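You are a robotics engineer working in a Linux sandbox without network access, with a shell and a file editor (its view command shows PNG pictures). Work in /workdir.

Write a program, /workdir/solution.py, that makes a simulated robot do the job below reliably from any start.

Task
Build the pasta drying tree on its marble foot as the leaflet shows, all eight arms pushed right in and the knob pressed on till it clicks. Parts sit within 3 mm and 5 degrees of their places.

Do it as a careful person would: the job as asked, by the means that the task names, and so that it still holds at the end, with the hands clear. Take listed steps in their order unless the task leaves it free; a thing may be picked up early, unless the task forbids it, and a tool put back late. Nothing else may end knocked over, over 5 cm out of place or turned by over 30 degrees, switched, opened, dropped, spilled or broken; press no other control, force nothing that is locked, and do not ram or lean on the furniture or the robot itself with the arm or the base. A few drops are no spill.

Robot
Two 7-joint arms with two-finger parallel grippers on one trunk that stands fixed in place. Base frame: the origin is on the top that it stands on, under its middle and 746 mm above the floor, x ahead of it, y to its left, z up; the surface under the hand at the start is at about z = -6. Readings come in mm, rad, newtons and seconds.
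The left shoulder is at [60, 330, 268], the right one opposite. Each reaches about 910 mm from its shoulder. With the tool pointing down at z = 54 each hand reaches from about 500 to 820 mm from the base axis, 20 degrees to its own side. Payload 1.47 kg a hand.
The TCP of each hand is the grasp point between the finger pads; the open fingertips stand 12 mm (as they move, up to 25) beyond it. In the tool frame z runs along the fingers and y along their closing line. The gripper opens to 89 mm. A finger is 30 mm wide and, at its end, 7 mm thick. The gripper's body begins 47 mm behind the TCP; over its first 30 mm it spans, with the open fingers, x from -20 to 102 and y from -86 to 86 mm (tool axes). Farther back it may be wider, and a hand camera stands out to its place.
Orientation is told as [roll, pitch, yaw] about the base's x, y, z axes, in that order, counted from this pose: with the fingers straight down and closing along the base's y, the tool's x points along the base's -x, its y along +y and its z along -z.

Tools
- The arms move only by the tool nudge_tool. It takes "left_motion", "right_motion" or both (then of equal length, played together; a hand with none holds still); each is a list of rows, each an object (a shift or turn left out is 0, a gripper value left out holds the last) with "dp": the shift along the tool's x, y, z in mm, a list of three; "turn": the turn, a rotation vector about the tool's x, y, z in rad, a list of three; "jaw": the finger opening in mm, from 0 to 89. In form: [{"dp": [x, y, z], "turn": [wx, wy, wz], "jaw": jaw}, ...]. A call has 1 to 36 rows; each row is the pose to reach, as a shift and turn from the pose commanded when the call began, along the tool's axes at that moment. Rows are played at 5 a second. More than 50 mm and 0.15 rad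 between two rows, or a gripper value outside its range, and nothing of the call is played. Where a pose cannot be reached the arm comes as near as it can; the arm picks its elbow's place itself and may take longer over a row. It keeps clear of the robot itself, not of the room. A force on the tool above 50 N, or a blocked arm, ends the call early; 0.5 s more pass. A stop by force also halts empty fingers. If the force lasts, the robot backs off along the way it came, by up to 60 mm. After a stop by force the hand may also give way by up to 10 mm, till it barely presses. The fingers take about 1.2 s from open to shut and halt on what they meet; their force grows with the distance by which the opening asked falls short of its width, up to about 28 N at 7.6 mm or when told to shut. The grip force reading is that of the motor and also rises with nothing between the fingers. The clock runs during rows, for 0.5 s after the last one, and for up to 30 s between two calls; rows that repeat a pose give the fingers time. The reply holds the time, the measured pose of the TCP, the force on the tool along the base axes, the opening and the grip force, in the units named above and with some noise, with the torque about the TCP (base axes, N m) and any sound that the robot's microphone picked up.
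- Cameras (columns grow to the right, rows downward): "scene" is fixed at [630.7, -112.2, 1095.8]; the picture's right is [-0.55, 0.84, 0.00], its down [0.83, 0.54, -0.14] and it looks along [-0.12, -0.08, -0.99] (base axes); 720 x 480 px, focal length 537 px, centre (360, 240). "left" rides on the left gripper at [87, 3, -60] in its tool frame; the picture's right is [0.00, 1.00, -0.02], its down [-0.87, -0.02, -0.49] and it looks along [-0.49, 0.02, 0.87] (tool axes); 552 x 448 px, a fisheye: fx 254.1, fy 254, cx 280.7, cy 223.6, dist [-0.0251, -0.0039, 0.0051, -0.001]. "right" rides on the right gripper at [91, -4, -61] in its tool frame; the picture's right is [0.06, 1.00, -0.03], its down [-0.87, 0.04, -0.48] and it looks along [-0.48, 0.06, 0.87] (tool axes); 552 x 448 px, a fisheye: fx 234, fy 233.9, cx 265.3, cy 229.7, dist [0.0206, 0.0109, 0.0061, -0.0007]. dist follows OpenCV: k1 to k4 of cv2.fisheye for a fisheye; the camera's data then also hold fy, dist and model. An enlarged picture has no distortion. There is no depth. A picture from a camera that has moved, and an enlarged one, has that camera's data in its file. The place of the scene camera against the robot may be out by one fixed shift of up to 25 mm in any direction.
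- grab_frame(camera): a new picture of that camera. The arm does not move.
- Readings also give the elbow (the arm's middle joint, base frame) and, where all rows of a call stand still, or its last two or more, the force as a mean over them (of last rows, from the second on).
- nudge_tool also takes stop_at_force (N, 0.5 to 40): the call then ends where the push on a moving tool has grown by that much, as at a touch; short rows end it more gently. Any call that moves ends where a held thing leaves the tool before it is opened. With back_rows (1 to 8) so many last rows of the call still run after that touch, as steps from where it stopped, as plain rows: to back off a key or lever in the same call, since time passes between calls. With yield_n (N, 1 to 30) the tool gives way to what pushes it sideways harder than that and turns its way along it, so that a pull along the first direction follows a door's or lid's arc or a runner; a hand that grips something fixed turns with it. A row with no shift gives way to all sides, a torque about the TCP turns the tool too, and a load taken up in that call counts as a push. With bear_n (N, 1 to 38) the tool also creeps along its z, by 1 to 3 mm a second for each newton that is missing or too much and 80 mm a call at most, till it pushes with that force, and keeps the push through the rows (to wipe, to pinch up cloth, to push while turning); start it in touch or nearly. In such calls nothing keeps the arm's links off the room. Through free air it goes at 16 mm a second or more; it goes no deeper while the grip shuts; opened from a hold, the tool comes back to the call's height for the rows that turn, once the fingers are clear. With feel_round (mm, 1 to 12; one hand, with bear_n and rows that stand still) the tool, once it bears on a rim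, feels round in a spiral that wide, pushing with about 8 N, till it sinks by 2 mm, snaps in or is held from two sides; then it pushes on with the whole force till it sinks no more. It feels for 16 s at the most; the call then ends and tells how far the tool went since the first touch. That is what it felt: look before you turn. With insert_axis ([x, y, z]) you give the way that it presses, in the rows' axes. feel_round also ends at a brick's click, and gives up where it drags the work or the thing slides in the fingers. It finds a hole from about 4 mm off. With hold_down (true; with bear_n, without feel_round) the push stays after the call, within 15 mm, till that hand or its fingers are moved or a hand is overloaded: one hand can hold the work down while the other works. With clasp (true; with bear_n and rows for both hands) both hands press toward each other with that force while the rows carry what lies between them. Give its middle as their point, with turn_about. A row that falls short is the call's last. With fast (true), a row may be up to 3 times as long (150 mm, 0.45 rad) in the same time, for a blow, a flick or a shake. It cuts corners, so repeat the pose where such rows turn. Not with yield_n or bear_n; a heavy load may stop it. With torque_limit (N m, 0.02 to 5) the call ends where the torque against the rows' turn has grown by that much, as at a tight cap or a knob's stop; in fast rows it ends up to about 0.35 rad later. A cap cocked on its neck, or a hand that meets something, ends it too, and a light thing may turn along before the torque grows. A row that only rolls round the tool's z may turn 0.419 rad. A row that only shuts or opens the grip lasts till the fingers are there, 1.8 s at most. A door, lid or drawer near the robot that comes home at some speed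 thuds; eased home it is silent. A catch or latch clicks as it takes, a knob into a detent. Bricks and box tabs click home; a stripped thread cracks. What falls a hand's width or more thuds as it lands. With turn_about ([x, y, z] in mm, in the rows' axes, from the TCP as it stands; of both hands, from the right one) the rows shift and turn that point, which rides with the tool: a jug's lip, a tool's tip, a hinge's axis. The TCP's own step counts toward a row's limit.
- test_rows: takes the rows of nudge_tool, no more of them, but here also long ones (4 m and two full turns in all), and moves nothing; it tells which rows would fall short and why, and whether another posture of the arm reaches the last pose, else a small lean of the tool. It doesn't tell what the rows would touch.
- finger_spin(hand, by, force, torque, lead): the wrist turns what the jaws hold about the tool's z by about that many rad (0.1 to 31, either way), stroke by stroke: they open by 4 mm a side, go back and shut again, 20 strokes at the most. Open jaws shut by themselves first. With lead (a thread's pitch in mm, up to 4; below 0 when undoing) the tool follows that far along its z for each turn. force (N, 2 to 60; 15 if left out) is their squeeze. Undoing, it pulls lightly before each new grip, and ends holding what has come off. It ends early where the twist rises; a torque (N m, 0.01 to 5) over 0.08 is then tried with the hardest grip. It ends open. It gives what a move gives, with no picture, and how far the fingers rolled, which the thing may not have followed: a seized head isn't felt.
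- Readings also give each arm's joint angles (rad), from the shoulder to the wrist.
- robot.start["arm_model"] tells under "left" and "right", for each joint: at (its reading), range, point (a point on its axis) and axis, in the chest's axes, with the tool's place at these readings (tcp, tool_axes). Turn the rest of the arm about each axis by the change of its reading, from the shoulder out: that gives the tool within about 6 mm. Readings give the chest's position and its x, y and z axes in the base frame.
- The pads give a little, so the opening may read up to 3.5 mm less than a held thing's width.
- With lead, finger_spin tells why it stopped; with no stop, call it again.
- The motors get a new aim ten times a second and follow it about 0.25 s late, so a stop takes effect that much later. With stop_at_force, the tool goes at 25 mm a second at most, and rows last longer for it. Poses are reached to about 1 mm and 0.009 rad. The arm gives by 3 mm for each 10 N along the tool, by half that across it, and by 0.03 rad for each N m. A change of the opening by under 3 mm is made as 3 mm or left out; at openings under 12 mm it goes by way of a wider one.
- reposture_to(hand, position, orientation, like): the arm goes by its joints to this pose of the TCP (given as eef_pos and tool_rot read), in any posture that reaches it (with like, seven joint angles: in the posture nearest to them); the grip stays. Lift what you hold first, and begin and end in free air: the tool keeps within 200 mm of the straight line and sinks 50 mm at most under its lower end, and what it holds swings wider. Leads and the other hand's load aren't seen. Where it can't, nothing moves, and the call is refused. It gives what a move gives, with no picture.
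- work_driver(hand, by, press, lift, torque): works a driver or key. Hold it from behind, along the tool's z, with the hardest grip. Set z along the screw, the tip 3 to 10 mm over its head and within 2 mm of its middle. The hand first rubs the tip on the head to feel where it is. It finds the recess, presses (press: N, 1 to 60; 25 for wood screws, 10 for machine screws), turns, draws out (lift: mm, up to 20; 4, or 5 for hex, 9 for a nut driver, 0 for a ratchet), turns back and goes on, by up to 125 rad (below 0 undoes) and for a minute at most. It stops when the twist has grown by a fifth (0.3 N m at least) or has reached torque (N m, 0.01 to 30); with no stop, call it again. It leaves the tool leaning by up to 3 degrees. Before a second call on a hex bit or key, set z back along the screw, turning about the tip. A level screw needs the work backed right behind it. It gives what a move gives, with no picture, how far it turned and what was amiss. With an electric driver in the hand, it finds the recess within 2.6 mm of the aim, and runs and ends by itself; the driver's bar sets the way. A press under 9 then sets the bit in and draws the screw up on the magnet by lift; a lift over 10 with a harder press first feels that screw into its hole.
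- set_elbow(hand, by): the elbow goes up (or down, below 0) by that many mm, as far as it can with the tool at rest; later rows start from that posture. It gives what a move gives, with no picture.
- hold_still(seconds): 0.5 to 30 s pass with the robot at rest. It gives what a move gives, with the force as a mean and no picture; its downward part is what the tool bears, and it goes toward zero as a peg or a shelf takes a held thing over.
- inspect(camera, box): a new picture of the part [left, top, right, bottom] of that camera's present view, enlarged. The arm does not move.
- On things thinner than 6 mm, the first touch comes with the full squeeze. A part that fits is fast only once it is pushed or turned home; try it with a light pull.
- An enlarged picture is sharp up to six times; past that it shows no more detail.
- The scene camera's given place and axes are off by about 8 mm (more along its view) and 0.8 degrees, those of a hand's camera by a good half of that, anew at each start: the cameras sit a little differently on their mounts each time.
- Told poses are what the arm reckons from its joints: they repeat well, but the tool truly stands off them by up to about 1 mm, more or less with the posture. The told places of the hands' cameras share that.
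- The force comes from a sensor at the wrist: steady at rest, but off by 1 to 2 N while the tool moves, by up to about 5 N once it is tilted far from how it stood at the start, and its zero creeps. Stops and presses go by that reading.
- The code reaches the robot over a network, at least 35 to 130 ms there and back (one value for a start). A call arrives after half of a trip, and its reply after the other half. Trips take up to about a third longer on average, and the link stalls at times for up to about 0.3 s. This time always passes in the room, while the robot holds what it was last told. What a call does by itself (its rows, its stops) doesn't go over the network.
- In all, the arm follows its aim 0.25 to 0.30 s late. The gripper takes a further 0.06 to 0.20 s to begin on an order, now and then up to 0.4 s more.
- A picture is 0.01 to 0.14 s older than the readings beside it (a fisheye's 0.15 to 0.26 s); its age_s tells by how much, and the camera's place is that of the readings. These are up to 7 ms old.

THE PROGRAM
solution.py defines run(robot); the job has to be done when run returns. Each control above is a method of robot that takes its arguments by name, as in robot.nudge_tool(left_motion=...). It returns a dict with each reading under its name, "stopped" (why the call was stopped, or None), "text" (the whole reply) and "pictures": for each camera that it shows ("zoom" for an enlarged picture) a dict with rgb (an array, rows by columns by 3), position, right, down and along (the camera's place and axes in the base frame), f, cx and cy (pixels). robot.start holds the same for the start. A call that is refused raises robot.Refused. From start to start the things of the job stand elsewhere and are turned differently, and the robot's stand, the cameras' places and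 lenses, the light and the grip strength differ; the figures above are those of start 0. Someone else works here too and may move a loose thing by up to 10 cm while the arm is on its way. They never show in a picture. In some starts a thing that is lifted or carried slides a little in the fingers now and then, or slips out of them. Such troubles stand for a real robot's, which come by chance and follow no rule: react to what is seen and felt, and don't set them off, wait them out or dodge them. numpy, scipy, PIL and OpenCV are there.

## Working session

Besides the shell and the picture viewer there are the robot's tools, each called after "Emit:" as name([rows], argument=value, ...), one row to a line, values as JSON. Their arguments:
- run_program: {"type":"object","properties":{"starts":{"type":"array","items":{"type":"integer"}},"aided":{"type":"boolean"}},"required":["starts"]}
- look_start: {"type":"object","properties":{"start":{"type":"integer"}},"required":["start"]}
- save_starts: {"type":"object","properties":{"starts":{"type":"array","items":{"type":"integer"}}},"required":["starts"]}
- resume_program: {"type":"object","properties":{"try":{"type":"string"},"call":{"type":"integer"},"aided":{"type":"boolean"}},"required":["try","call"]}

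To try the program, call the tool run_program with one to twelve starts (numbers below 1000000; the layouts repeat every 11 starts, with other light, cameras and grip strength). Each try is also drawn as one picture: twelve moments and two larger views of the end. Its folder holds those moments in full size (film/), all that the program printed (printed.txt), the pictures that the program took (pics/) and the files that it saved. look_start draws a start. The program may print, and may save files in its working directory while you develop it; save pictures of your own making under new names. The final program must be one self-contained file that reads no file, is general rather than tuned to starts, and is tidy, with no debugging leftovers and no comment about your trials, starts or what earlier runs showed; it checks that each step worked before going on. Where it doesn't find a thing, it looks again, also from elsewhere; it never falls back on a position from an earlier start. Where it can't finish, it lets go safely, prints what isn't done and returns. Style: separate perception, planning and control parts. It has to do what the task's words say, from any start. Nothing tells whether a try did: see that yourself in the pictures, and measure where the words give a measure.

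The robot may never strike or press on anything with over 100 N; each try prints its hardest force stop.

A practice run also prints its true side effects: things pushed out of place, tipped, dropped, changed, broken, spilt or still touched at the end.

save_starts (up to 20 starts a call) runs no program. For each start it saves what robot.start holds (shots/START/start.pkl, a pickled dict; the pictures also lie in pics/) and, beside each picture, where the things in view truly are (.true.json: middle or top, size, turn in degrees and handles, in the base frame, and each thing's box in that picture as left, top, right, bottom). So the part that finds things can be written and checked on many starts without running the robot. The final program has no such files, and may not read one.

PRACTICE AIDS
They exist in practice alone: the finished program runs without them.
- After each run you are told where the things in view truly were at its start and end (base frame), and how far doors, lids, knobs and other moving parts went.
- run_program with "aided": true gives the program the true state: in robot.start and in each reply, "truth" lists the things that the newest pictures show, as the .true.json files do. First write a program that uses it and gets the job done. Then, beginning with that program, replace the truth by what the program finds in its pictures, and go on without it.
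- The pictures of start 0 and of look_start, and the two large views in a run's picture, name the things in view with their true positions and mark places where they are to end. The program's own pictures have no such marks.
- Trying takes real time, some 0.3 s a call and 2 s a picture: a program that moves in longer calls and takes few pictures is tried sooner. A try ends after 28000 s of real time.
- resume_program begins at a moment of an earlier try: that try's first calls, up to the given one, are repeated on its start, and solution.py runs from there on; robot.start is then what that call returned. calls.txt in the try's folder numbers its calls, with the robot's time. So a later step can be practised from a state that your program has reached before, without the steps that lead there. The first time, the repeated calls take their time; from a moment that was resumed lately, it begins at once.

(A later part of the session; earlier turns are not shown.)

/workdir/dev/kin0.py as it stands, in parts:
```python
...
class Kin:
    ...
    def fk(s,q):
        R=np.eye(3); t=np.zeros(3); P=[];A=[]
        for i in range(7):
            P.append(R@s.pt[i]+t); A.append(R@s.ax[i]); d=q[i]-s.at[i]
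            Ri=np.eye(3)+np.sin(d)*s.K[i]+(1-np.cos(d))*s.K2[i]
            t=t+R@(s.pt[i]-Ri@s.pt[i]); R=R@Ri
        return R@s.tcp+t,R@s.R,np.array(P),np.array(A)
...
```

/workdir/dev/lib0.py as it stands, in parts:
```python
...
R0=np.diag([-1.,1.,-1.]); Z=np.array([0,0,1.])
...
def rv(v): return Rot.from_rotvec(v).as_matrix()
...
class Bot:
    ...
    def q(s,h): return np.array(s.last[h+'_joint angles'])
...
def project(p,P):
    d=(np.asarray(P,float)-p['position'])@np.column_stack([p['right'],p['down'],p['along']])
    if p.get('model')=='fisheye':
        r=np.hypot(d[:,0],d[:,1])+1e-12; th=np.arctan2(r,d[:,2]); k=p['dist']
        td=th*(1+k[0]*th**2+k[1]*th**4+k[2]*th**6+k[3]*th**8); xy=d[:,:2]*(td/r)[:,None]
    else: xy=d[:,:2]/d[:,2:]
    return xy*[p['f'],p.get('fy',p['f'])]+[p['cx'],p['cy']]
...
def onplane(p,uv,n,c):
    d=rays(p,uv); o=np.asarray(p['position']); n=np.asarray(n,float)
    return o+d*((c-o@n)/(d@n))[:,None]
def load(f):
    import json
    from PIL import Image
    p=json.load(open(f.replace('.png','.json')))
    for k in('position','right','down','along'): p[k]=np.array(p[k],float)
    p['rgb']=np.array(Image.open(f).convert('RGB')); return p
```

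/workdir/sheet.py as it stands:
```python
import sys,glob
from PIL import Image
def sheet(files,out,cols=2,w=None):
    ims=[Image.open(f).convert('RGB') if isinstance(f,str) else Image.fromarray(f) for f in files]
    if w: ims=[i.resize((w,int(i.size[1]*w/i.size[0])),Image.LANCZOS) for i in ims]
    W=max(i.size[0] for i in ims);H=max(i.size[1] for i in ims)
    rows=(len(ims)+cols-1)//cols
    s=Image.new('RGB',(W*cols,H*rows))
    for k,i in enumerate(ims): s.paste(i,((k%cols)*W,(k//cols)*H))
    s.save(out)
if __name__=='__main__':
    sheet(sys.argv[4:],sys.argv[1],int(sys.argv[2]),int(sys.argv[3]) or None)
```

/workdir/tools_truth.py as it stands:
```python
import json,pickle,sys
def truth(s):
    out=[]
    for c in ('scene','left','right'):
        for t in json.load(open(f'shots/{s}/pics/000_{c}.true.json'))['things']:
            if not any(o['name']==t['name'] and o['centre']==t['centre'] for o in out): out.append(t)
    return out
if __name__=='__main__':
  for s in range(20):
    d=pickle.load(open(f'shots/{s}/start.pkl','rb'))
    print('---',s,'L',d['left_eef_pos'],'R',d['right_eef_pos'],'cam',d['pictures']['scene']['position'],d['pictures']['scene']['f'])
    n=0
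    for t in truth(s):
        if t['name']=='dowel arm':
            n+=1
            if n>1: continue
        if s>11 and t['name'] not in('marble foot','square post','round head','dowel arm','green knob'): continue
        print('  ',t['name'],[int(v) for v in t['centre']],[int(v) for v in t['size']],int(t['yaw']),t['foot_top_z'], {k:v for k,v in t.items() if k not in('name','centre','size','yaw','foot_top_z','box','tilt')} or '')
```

View /workdir/pics/a.png

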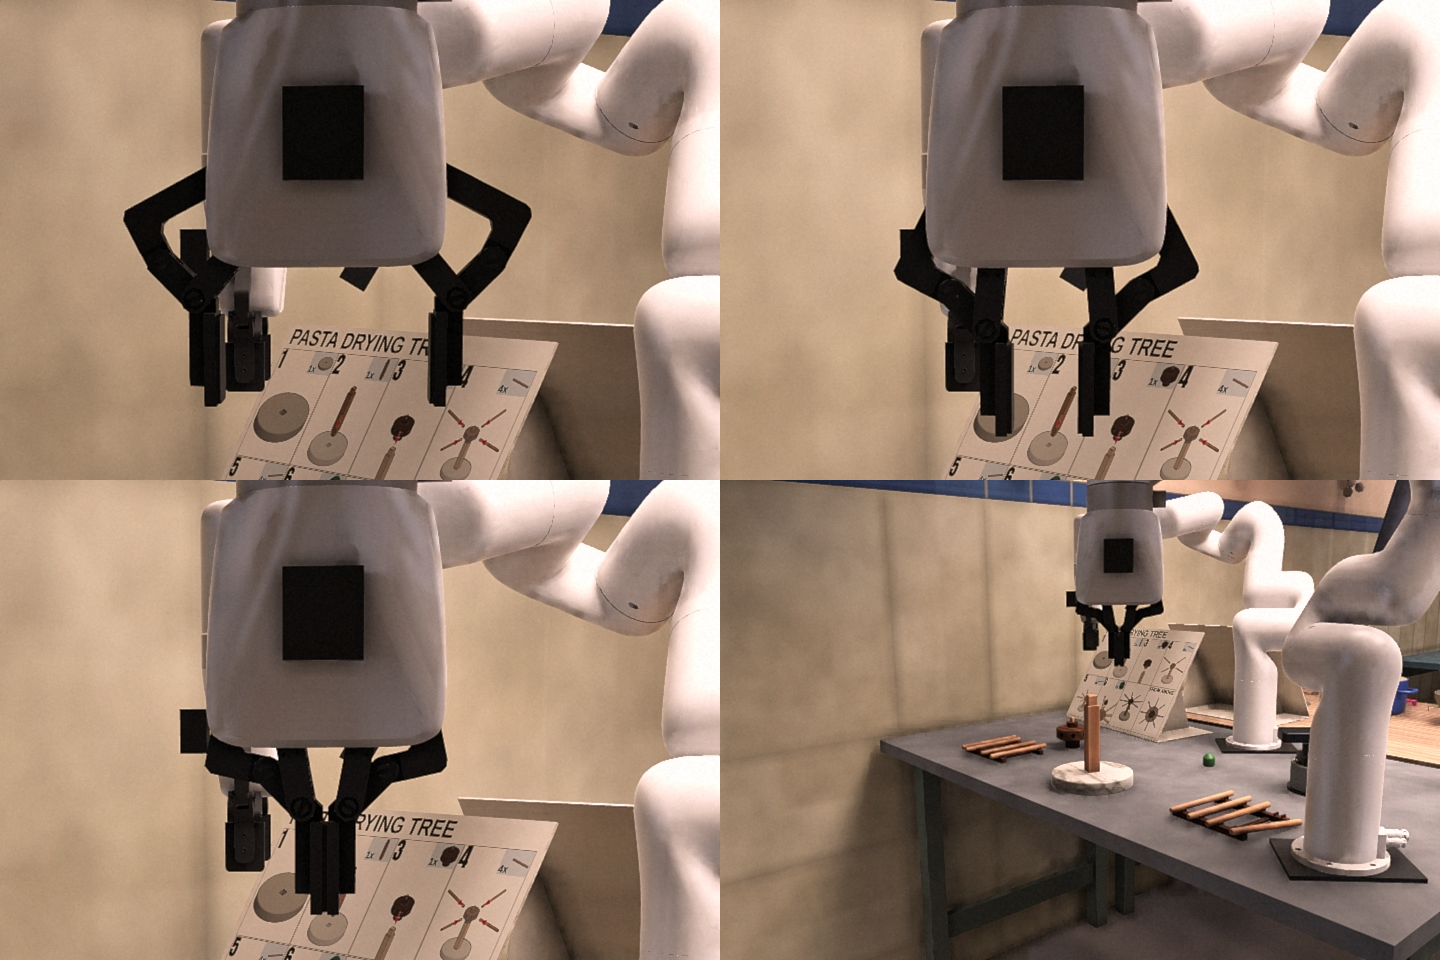

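View /workdir/start0/pics/000_scene.png

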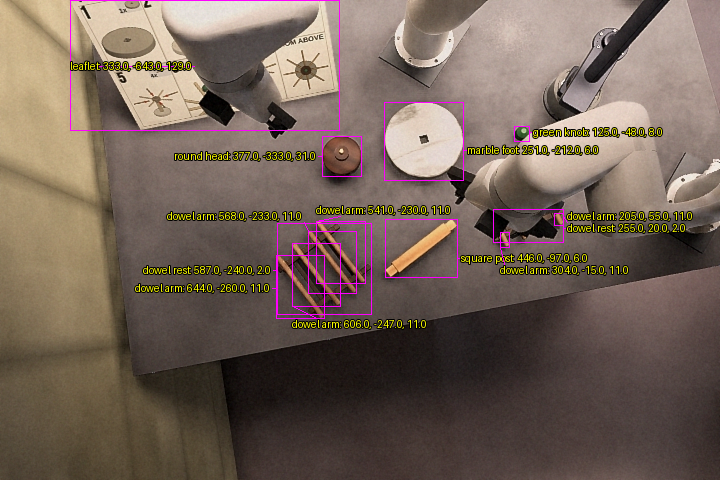

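```bash
cd /workdir; cat > dev/m3.py <<'EOF'
exec(open('dev/lib0.py').read()); exec(open('dev/kin0.py').read())
last=pickle.load(open('runs/020_start2/last.pkl','rb'))
t=np.array(last['left_eef_pos']); R=Rot.from_euler('xyz',last['left_tool_rot']).as_matrix()@R0
def m(f,pts,x=0):
    p=load('runs/020_start2/pics/'+f+'_zoom.png')
    P=onplane(p,pts,R[:,0],(t+R[:,0]*x)@R[:,0]); print(f,((P-t)@R)[:,1:].round(1).tolist())
m('055',[(205,405),(225,405),(430,405),(446,405),(190,385),(462,385),(185,298),(468,298),(124,212),(531,212),(207,165),(447,165)],-10)
m('055',[(207,240),(445,240),(225,266),(430,266),(215,20),(438,20)],-15)
m('059',[(276,436),(293,436),(358,436),(373,436),(261,414),(389,414),(255,328),(395,328),(174,270),(478,270),(205,205)],-10)
m('062',[(311,433),(340,433),(295,412),(355,412),(290,328),(360,328),(205,285),(447,285)],-10)
m('062',[(283,85),(363,85),(283,180),(363,180)],-55)
st=pickle.load(open('shots/2/start.pkl','rb'))
for h in('left','right'):
    K=Kin(st,h); tt,RR,P,A=K.fk(np.zeros(7)); print(h,tt,RR,P,A)
EOF
python3 dev/m3.py
```

```text
055 [[-66.1, 4.7], [-57.4, 4.7], [30.9, 3.8], [37.8, 3.7], [-72.6, -3.9], [44.4, -4.9], [-74.8, -41.1], [45.8, -41.7], [-100.9, -77.3], [71.1, -77.5], [-65.4, -96.8], [35.5, -96.8]]
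055 [[-64.9, -65.6], [35.3, -65.9], [-57.2, -54.8], [29.3, -55.1], [-61.7, -155.2], [30.1, -154.6]]
059 [[-35.2, 17.9], [-27.8, 17.8], [0.3, 17.5], [6.8, 17.4], [-41.8, 8.4], [13.5, 7.9], [-44.6, -28.5], [15.3, -28.9], [-79.5, -52.9], [49.7, -53.5], [-66.2, -80.2]]
062 [[-20.0, 16.4], [-7.5, 16.3], [-27.0, 7.4], [-1.1, 7.1], [-29.6, -28.6], [0.4, -28.8], [-66.2, -46.7], [36.9, -47.1]]
062 [[-31.5, -125.9], [-0.1, -125.8], [-31.2, -89.4], [0.6, -89.4]]
left [ -40.79  329.92 1150.44] [[-1. -0.  0.]
 [ 0. -1.  0.]
 [ 0.  0.  1.]] [[  60.06  329.87  268.  ]
 [  60.06  329.87  268.  ]
 [  60.12  329.92  561.01]
 [ 112.57  329.82  561.08]
 [  35.1   329.85  903.65]
 [  35.1   329.85  903.65]
 [ -40.84  329.9  1000.64]] [[ 0.  0. -1.]
 [ 0.  1.  0.]
 [-0. -0. -1.]
 [ 0.  1. -0.]
 [-0. -0. -1.]
 [ 0.  1. -0.]
 [-0. -0. -1.]]
right [ -41.29 -330.02 1150.53] [[-1. -0. -0.]
 [ 0. -1.  0.]
 [-0.  0.  1.]] [[  59.73 -330.13  268.  ]
 [  59.74 -330.13  268.  ]
 [  59.74 -330.14  561.  ]
 [ 112.21 -330.12  561.08]
 [  34.68 -330.08  903.66]
 [  34.68 -330.08  903.66]
 [ -41.3  -330.03 1000.73]] [[ 0.  0.  1.]
 [ 0.  1.  0.]
 [ 0.  0.  1.]
 [ 0.  1. -0.]
 [-0.  0.  1.]
 [ 0.  1. -0.]
 [-0.  0.  1.]]
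```

```bash
cd /workdir
mkdir -p src; cat > dev/ov.py <<'EOF'
exec(open('dev/lib0.py').read()); exec(open('dev/kin0.py').read())
import sys
from sheet import sheet
B=[(0,0,0,30,62),(0,0,0,100,52),(1,0,0,170,52),(1,0,0,225,52),(1,0,0,268,54),
(2,0,68,268,54),(2,0,72,330,44),(2,0,45,385,46),(2,0,10,425,48),(2,0,0,470,48),
(3,15,0,515,48),(3,52,0,561,50),(4,52,-58,561,48),(4,20,-58,610,42),(4,-10,-35,660,44),(4,-25,-5,705,44),
(5,-25,0,750,42),(5,-25,20,795,40),(5,-25,52,845,34),(5,-25,52,903,42),(6,-25,0,903,46),(6,-65,0,908,42),(6,-101,0,908,44),(6,-101,0,950,42),(7,-101,0,995,42)]
B=np.array(B,float)
ims=[]
for s in map(int,sys.argv[1:]):
    st=pickle.load(open(f'shots/{s}/start.pkl','rb')); p=st['pictures']['scene']; im=cv2.resize(p['rgb'],None,fx=1,fy=1)
    for h in('left','right'):
        K=Kin(st,h); _,_,P0,A0=K.fk(np.zeros(7)); q=np.array(st[h+'_joint angles'])
        T=[(np.eye(3),np.zeros(3))]
        for i in range(7):
            R,t=T[-1]; Ri=rv(A0[i]*q[i]); T.append((R@Ri,t+R@(P0[i]-Ri@P0[i])))
        for l,x,y,z,r in B:
            R,t=T[int(l)]; c=R@(np.array([x,y,z])+[P0[0][0],P0[0][1],0])+t
            dz=(c-p['position'])@p['along']
            if dz<150: continue
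            u=project(p,[c])[0]; cv2.circle(im,tuple(int(v) for v in u),int(r*p['f']/dz),[(255,0,0),(0,255,0),(0,0,255)][int(l)%3],1)
    ims.append(im)
sheet(ims,'pics/a.png',2)
EOF
PYTHONPATH=. python3 dev/ov.py 0 1 2 3 5 6
```

```text
Traceback (most recent call last):
  File "/workdir/dev/ov.py", line 1, in <module>
    exec(open('dev/lib0.py').read()); exec(open('dev/kin0.py').read())
    ~~~~^^^^^^^^^^^^^^^^^^^^^^^^^^^^
  File "<string>", line 1, in <module>
ModuleNotFoundError: No module named 'cv2'
```

View /workdir/pics/a.png

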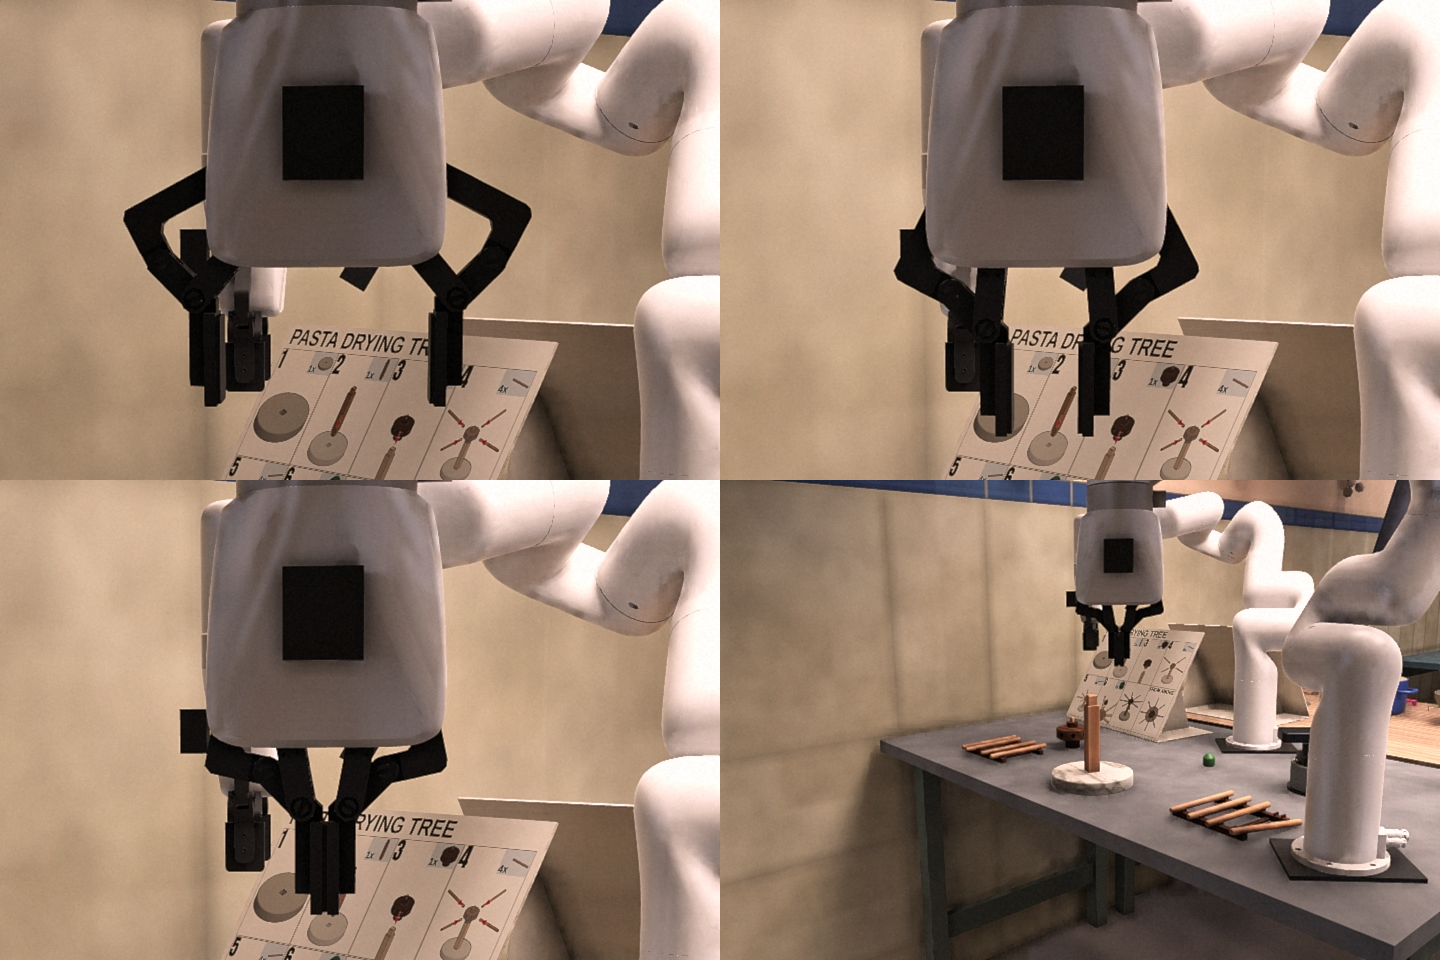

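```bash
cd /workdir; echo $PYTHONPATH; sed -i 's/^from sheet import sheet/sys.path.insert(0,"."); from sheet import sheet/' dev/ov.py; python3 dev/ov.py 0 1 2 3 5 6 && echo ok
```

```text
ok
```

View /workdir/pics/a.png

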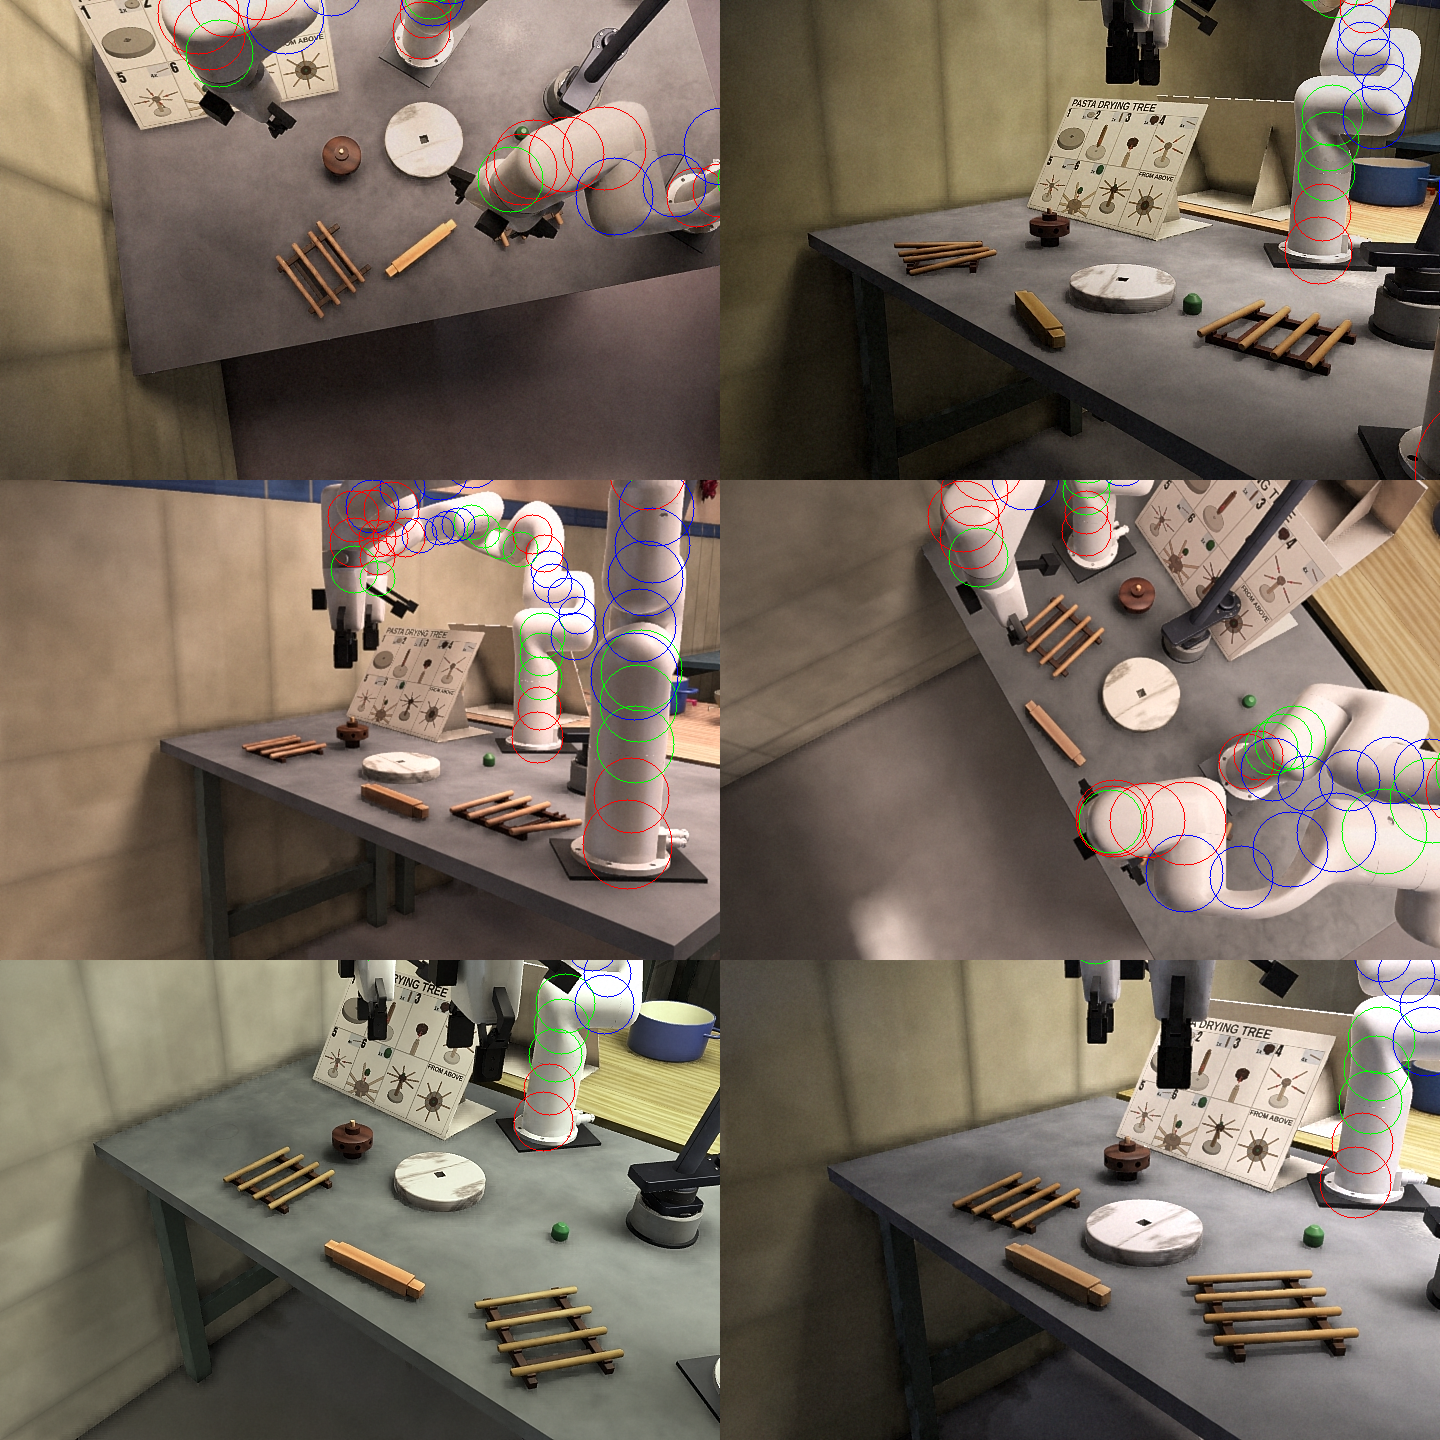

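```bash
cd /workdir; cat > dev/m4.py <<'EOF'
from tools_truth import truth
import numpy as np
for s in range(11):
    T=truth(s)
    if s+11<20:
        for t in truth(s+11):
            if not any(o['name']==t['name'] and np.hypot(*(np.array(o['centre'])-t['centre'])[:2])<15 for o in T): T.append(t)
    print(s,len([t for t in T if t['name']=='dowel arm']),[(t['name'],t['centre'],t['size'],t['yaw'],t['tilt']) for t in T if t['name'] not in('dowel arm','marble foot','square post','round head','green knob','dowel rest')])
print(truth(0))
EOF
python3 dev/m4.py | cut -c1-1500
```

```text
0 8 [('leaflet', [333.0, -643.0, 129.0], [427.0, 196.0, 269.0], 135.0, 0)]
1 8 [('leaflet', [449.0, -616.0, 123.0], [418.0, 192.0, 264.0], 140.0, 0)]
2 8 [('leaflet', [335.0, -579.0, 124.0], [412.0, 189.0, 260.0], 128.0, 0)]
3 8 []
4 8 []
5 8 [('leaflet', [309.0, -545.0, 119.0], [394.0, 181.0, 249.0], 124.0, 0), ('leaflet', [-15.0, -714.0, 119.0], [394.0, 181.0, 249.0], -52.0, 0)]
6 8 [('leaflet', [298.0, -510.0, 115.0], [392.0, 180.0, 248.0], 138.0, 0)]
7 8 [('leaflet', [316.0, -494.0, 128.0], [415.0, 190.0, 262.0], 138.0, 0)]
8 8 []
9 8 [('leaflet', [342.0, -484.0, 125.0], [423.0, 194.0, 267.0], 142.0, 0)]
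10 8 [('leaflet', [327.0, -605.0, 127.0], [421.0, 193.0, 266.0], 142.0, 0)]
[{'name': 'marble foot', 'centre': [251.0, -212.0, 6.0], 'size': [163.0, 163.0, 25.0], 'yaw': 47.0, 'tilt': 0, 'foot_top_z': [-6.0, 19.0], 'box': [384, 102, 463, 180]}, {'name': 'square post', 'centre': [446.0, -97.0, 6.0], 'size': [25.0, 25.0, 172.0], 'yaw': -110.0, 'tilt': 90, 'foot_top_z': [-6.0, 19.0], 'box': [385, 219, 457, 277]}, {'name': 'round head', 'centre': [377.0, -333.0, 31.0], 'size': [77.0, 77.0, 74.0], 'yaw': 96.0, 'tilt': 0, 'foot_top_z': [-6.0, 68.0], 'box': [322, 136, 361, 176]}, {'name': 'dowel arm', 'centre': [644.0, -260.0, 11.0], 'size': [153.0, 10.0, 10.0], 'yaw': -110.0, 'tilt': 0, 'foot_top_z': [5.0, 16.0], 'box': [276, 255, 324, 318]}, {'name': 'dowel arm', 'centre': [606.0, -247.0, 11.0], 'size': [153.0, 10.0, 10.0], 'yaw': -110.0, 'tilt': 0, 'foot_top_z': [5.0, 16.0], 'box': [292, 243, 340, 306]}, {'name': 'dowel arm', 'centre': [568.0, -233.0, 11.0], 'size': [153.0, 10.0, 10.0], 'yaw': -110.0, 'tilt': 0, 'foot_top_z': [5.0, 16.0], 'box': [308, 231, 356, 293]}, {'name': 'dowel arm', 'centre': [541.0, -230.0, 11.0], 'size': [153.0, 10.0, 10.0], 'yaw': -110.0, 'tilt': 0, 'foot_top_z': [5.0, 16.0], 'box': [316, 221, 365, 283]}, {'name': 'dowel arm', 'centre': [304.0, -15.0, 11.0], 'size': [153.0, 10.0, 10.0], 'yaw': -125.0, 'tilt': 0, 'foot_top_z': [5.0, 16.0], 'box': [500, 232, 509, 247]}, {'name': 'dowel arm', 'centre': [271.0, 8.0, 11.0], 'size': [153.0, 10.0, 10.0], 'yaw': -125.0, 'tilt': 0, 'foot_top_z': [5.0, 16.0]}, {'name': 'dowel arm', 'cent
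```

```bash
cd /workdir; ls runs/*/pics | tr '\n' ' ' | sed 's/[0-9a-z_]*\.json//g' | cut -c1-3000
```

```text
runs/002_start1/pics:  000_left.png  000_right.png  000_scene.png  runs/003_start9/pics:  000_left.png  000_right.png  000_scene.png  001_zoom.png  runs/004_start9/pics:  000_left.png  000_right.png  000_scene.png  001_zoom.png  002_zoom.png  003_zoom.png  004_zoom.png  005_zoom.png  006_zoom.png  007_zoom.png  008_zoom.png  009_zoom.png  010_zoom.png  runs/005_start2/pics:  000_left.png  000_right.png  000_scene.png  002_zoom.png  005_zoom.png  007_zoom.png  008_zoom.png  011_right.png  012_zoom.png  014_right.png  015_zoom.png  019_left.png  020_zoom.png  runs/006_start2/pics:  000_left.png  000_right.png  000_scene.png  006_left.png  runs/007_start2/pics:  000_left.png  000_right.png  000_scene.png  010_left.png  020_left.png  021_zoom.png  022_zoom.png  036_zoom.png  040_zoom.png  runs/008_start2/pics:  041_zoom.png  042_scene.png  043_left.png  044_right.png  045_scene.png  runs/009_start2/pics:  042_zoom.png  043_scene.png  044_left.png  045_right.png  046_scene.png  053_scene.png  057_zoom.png  058_right.png  063_scene.png  064_left.png  065_zoom.png  068_zoom.png  075_zoom.png  076_scene.png  runs/010_start2/pics:  079_scene.png  080_left.png  081_right.png  087_zoom.png  088_zoom.png  089_zoom.png  091_zoom.png  093_zoom.png  095_zoom.png  098_zoom.png  099_scene.png  runs/011_start2/pics:  101_scene.png  102_left.png  103_right.png  106_right.png  107_zoom.png  108_zoom.png  114_scene.png  117_left.png  119_zoom.png  126_left.png  127_zoom.png  128_scene.png  141_zoom.png  143_scene.png  runs/012_start2/pics:  102_scene.png  103_left.png  104_right.png  114_zoom.png  127_left.png  128_zoom.png  129_right.png  130_zoom.png  131_scene.png  144_zoom.png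  145_scene.png  149_scene.png  153_scene.png  154_zoom.png  runs/013_start2/pics:  129_scene.png  130_left.png  131_right.png  147_scene.png  165_scene.png  183_scene.png  runs/014_start2/pics:  130_scene.png  131_left.png  132_right.png  167_scene.png  168_zoom.png  169_right.png  runs/015_start2/pics:  153_scene.png  155_left.png  156_right.png  186_scene.png  187_zoom.png  188_right.png  runs/016_start2/pics:  130_scene.png  131_left.png  132_right.png  runs/018_start2/pics:  102_scene.png  104_left.png  105_right.png  116_scene.png  124_scene.png  127_scene.png  135_right.png  139_zoom.png  162_scene.png  runs/019_start8/pics:  000_left.png  000_right.png  000_scene.png  004_left.png  011_left.png  014_right.png  016_right.png  019_right.png  020_scene.png  runs/020_start2/pics:  037_zoom.png  039_scene.png  040_left.png  041_right.png  045_scene.png  048_scene.png  055_zoom.png  059_zoom.png  062_zoom.png  063_scene.png 
```

```bash
cd /workdir; python3 sheet.py pics/a.png 3 500 runs/019_start8/pics/011_left.png runs/019_start8/pics/016_right.png runs/005_start2/pics/012_zoom.png runs/005_start2/pics/020_zoom.png runs/007_start2/pics/021_zoom.png runs/012_start2/pics/127_left.png runs/012_start2/pics/128_zoom.png runs/012_start2/pics/129_right.png runs/012_start2/pics/130_zoom.png
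```

```text
(no output)
```

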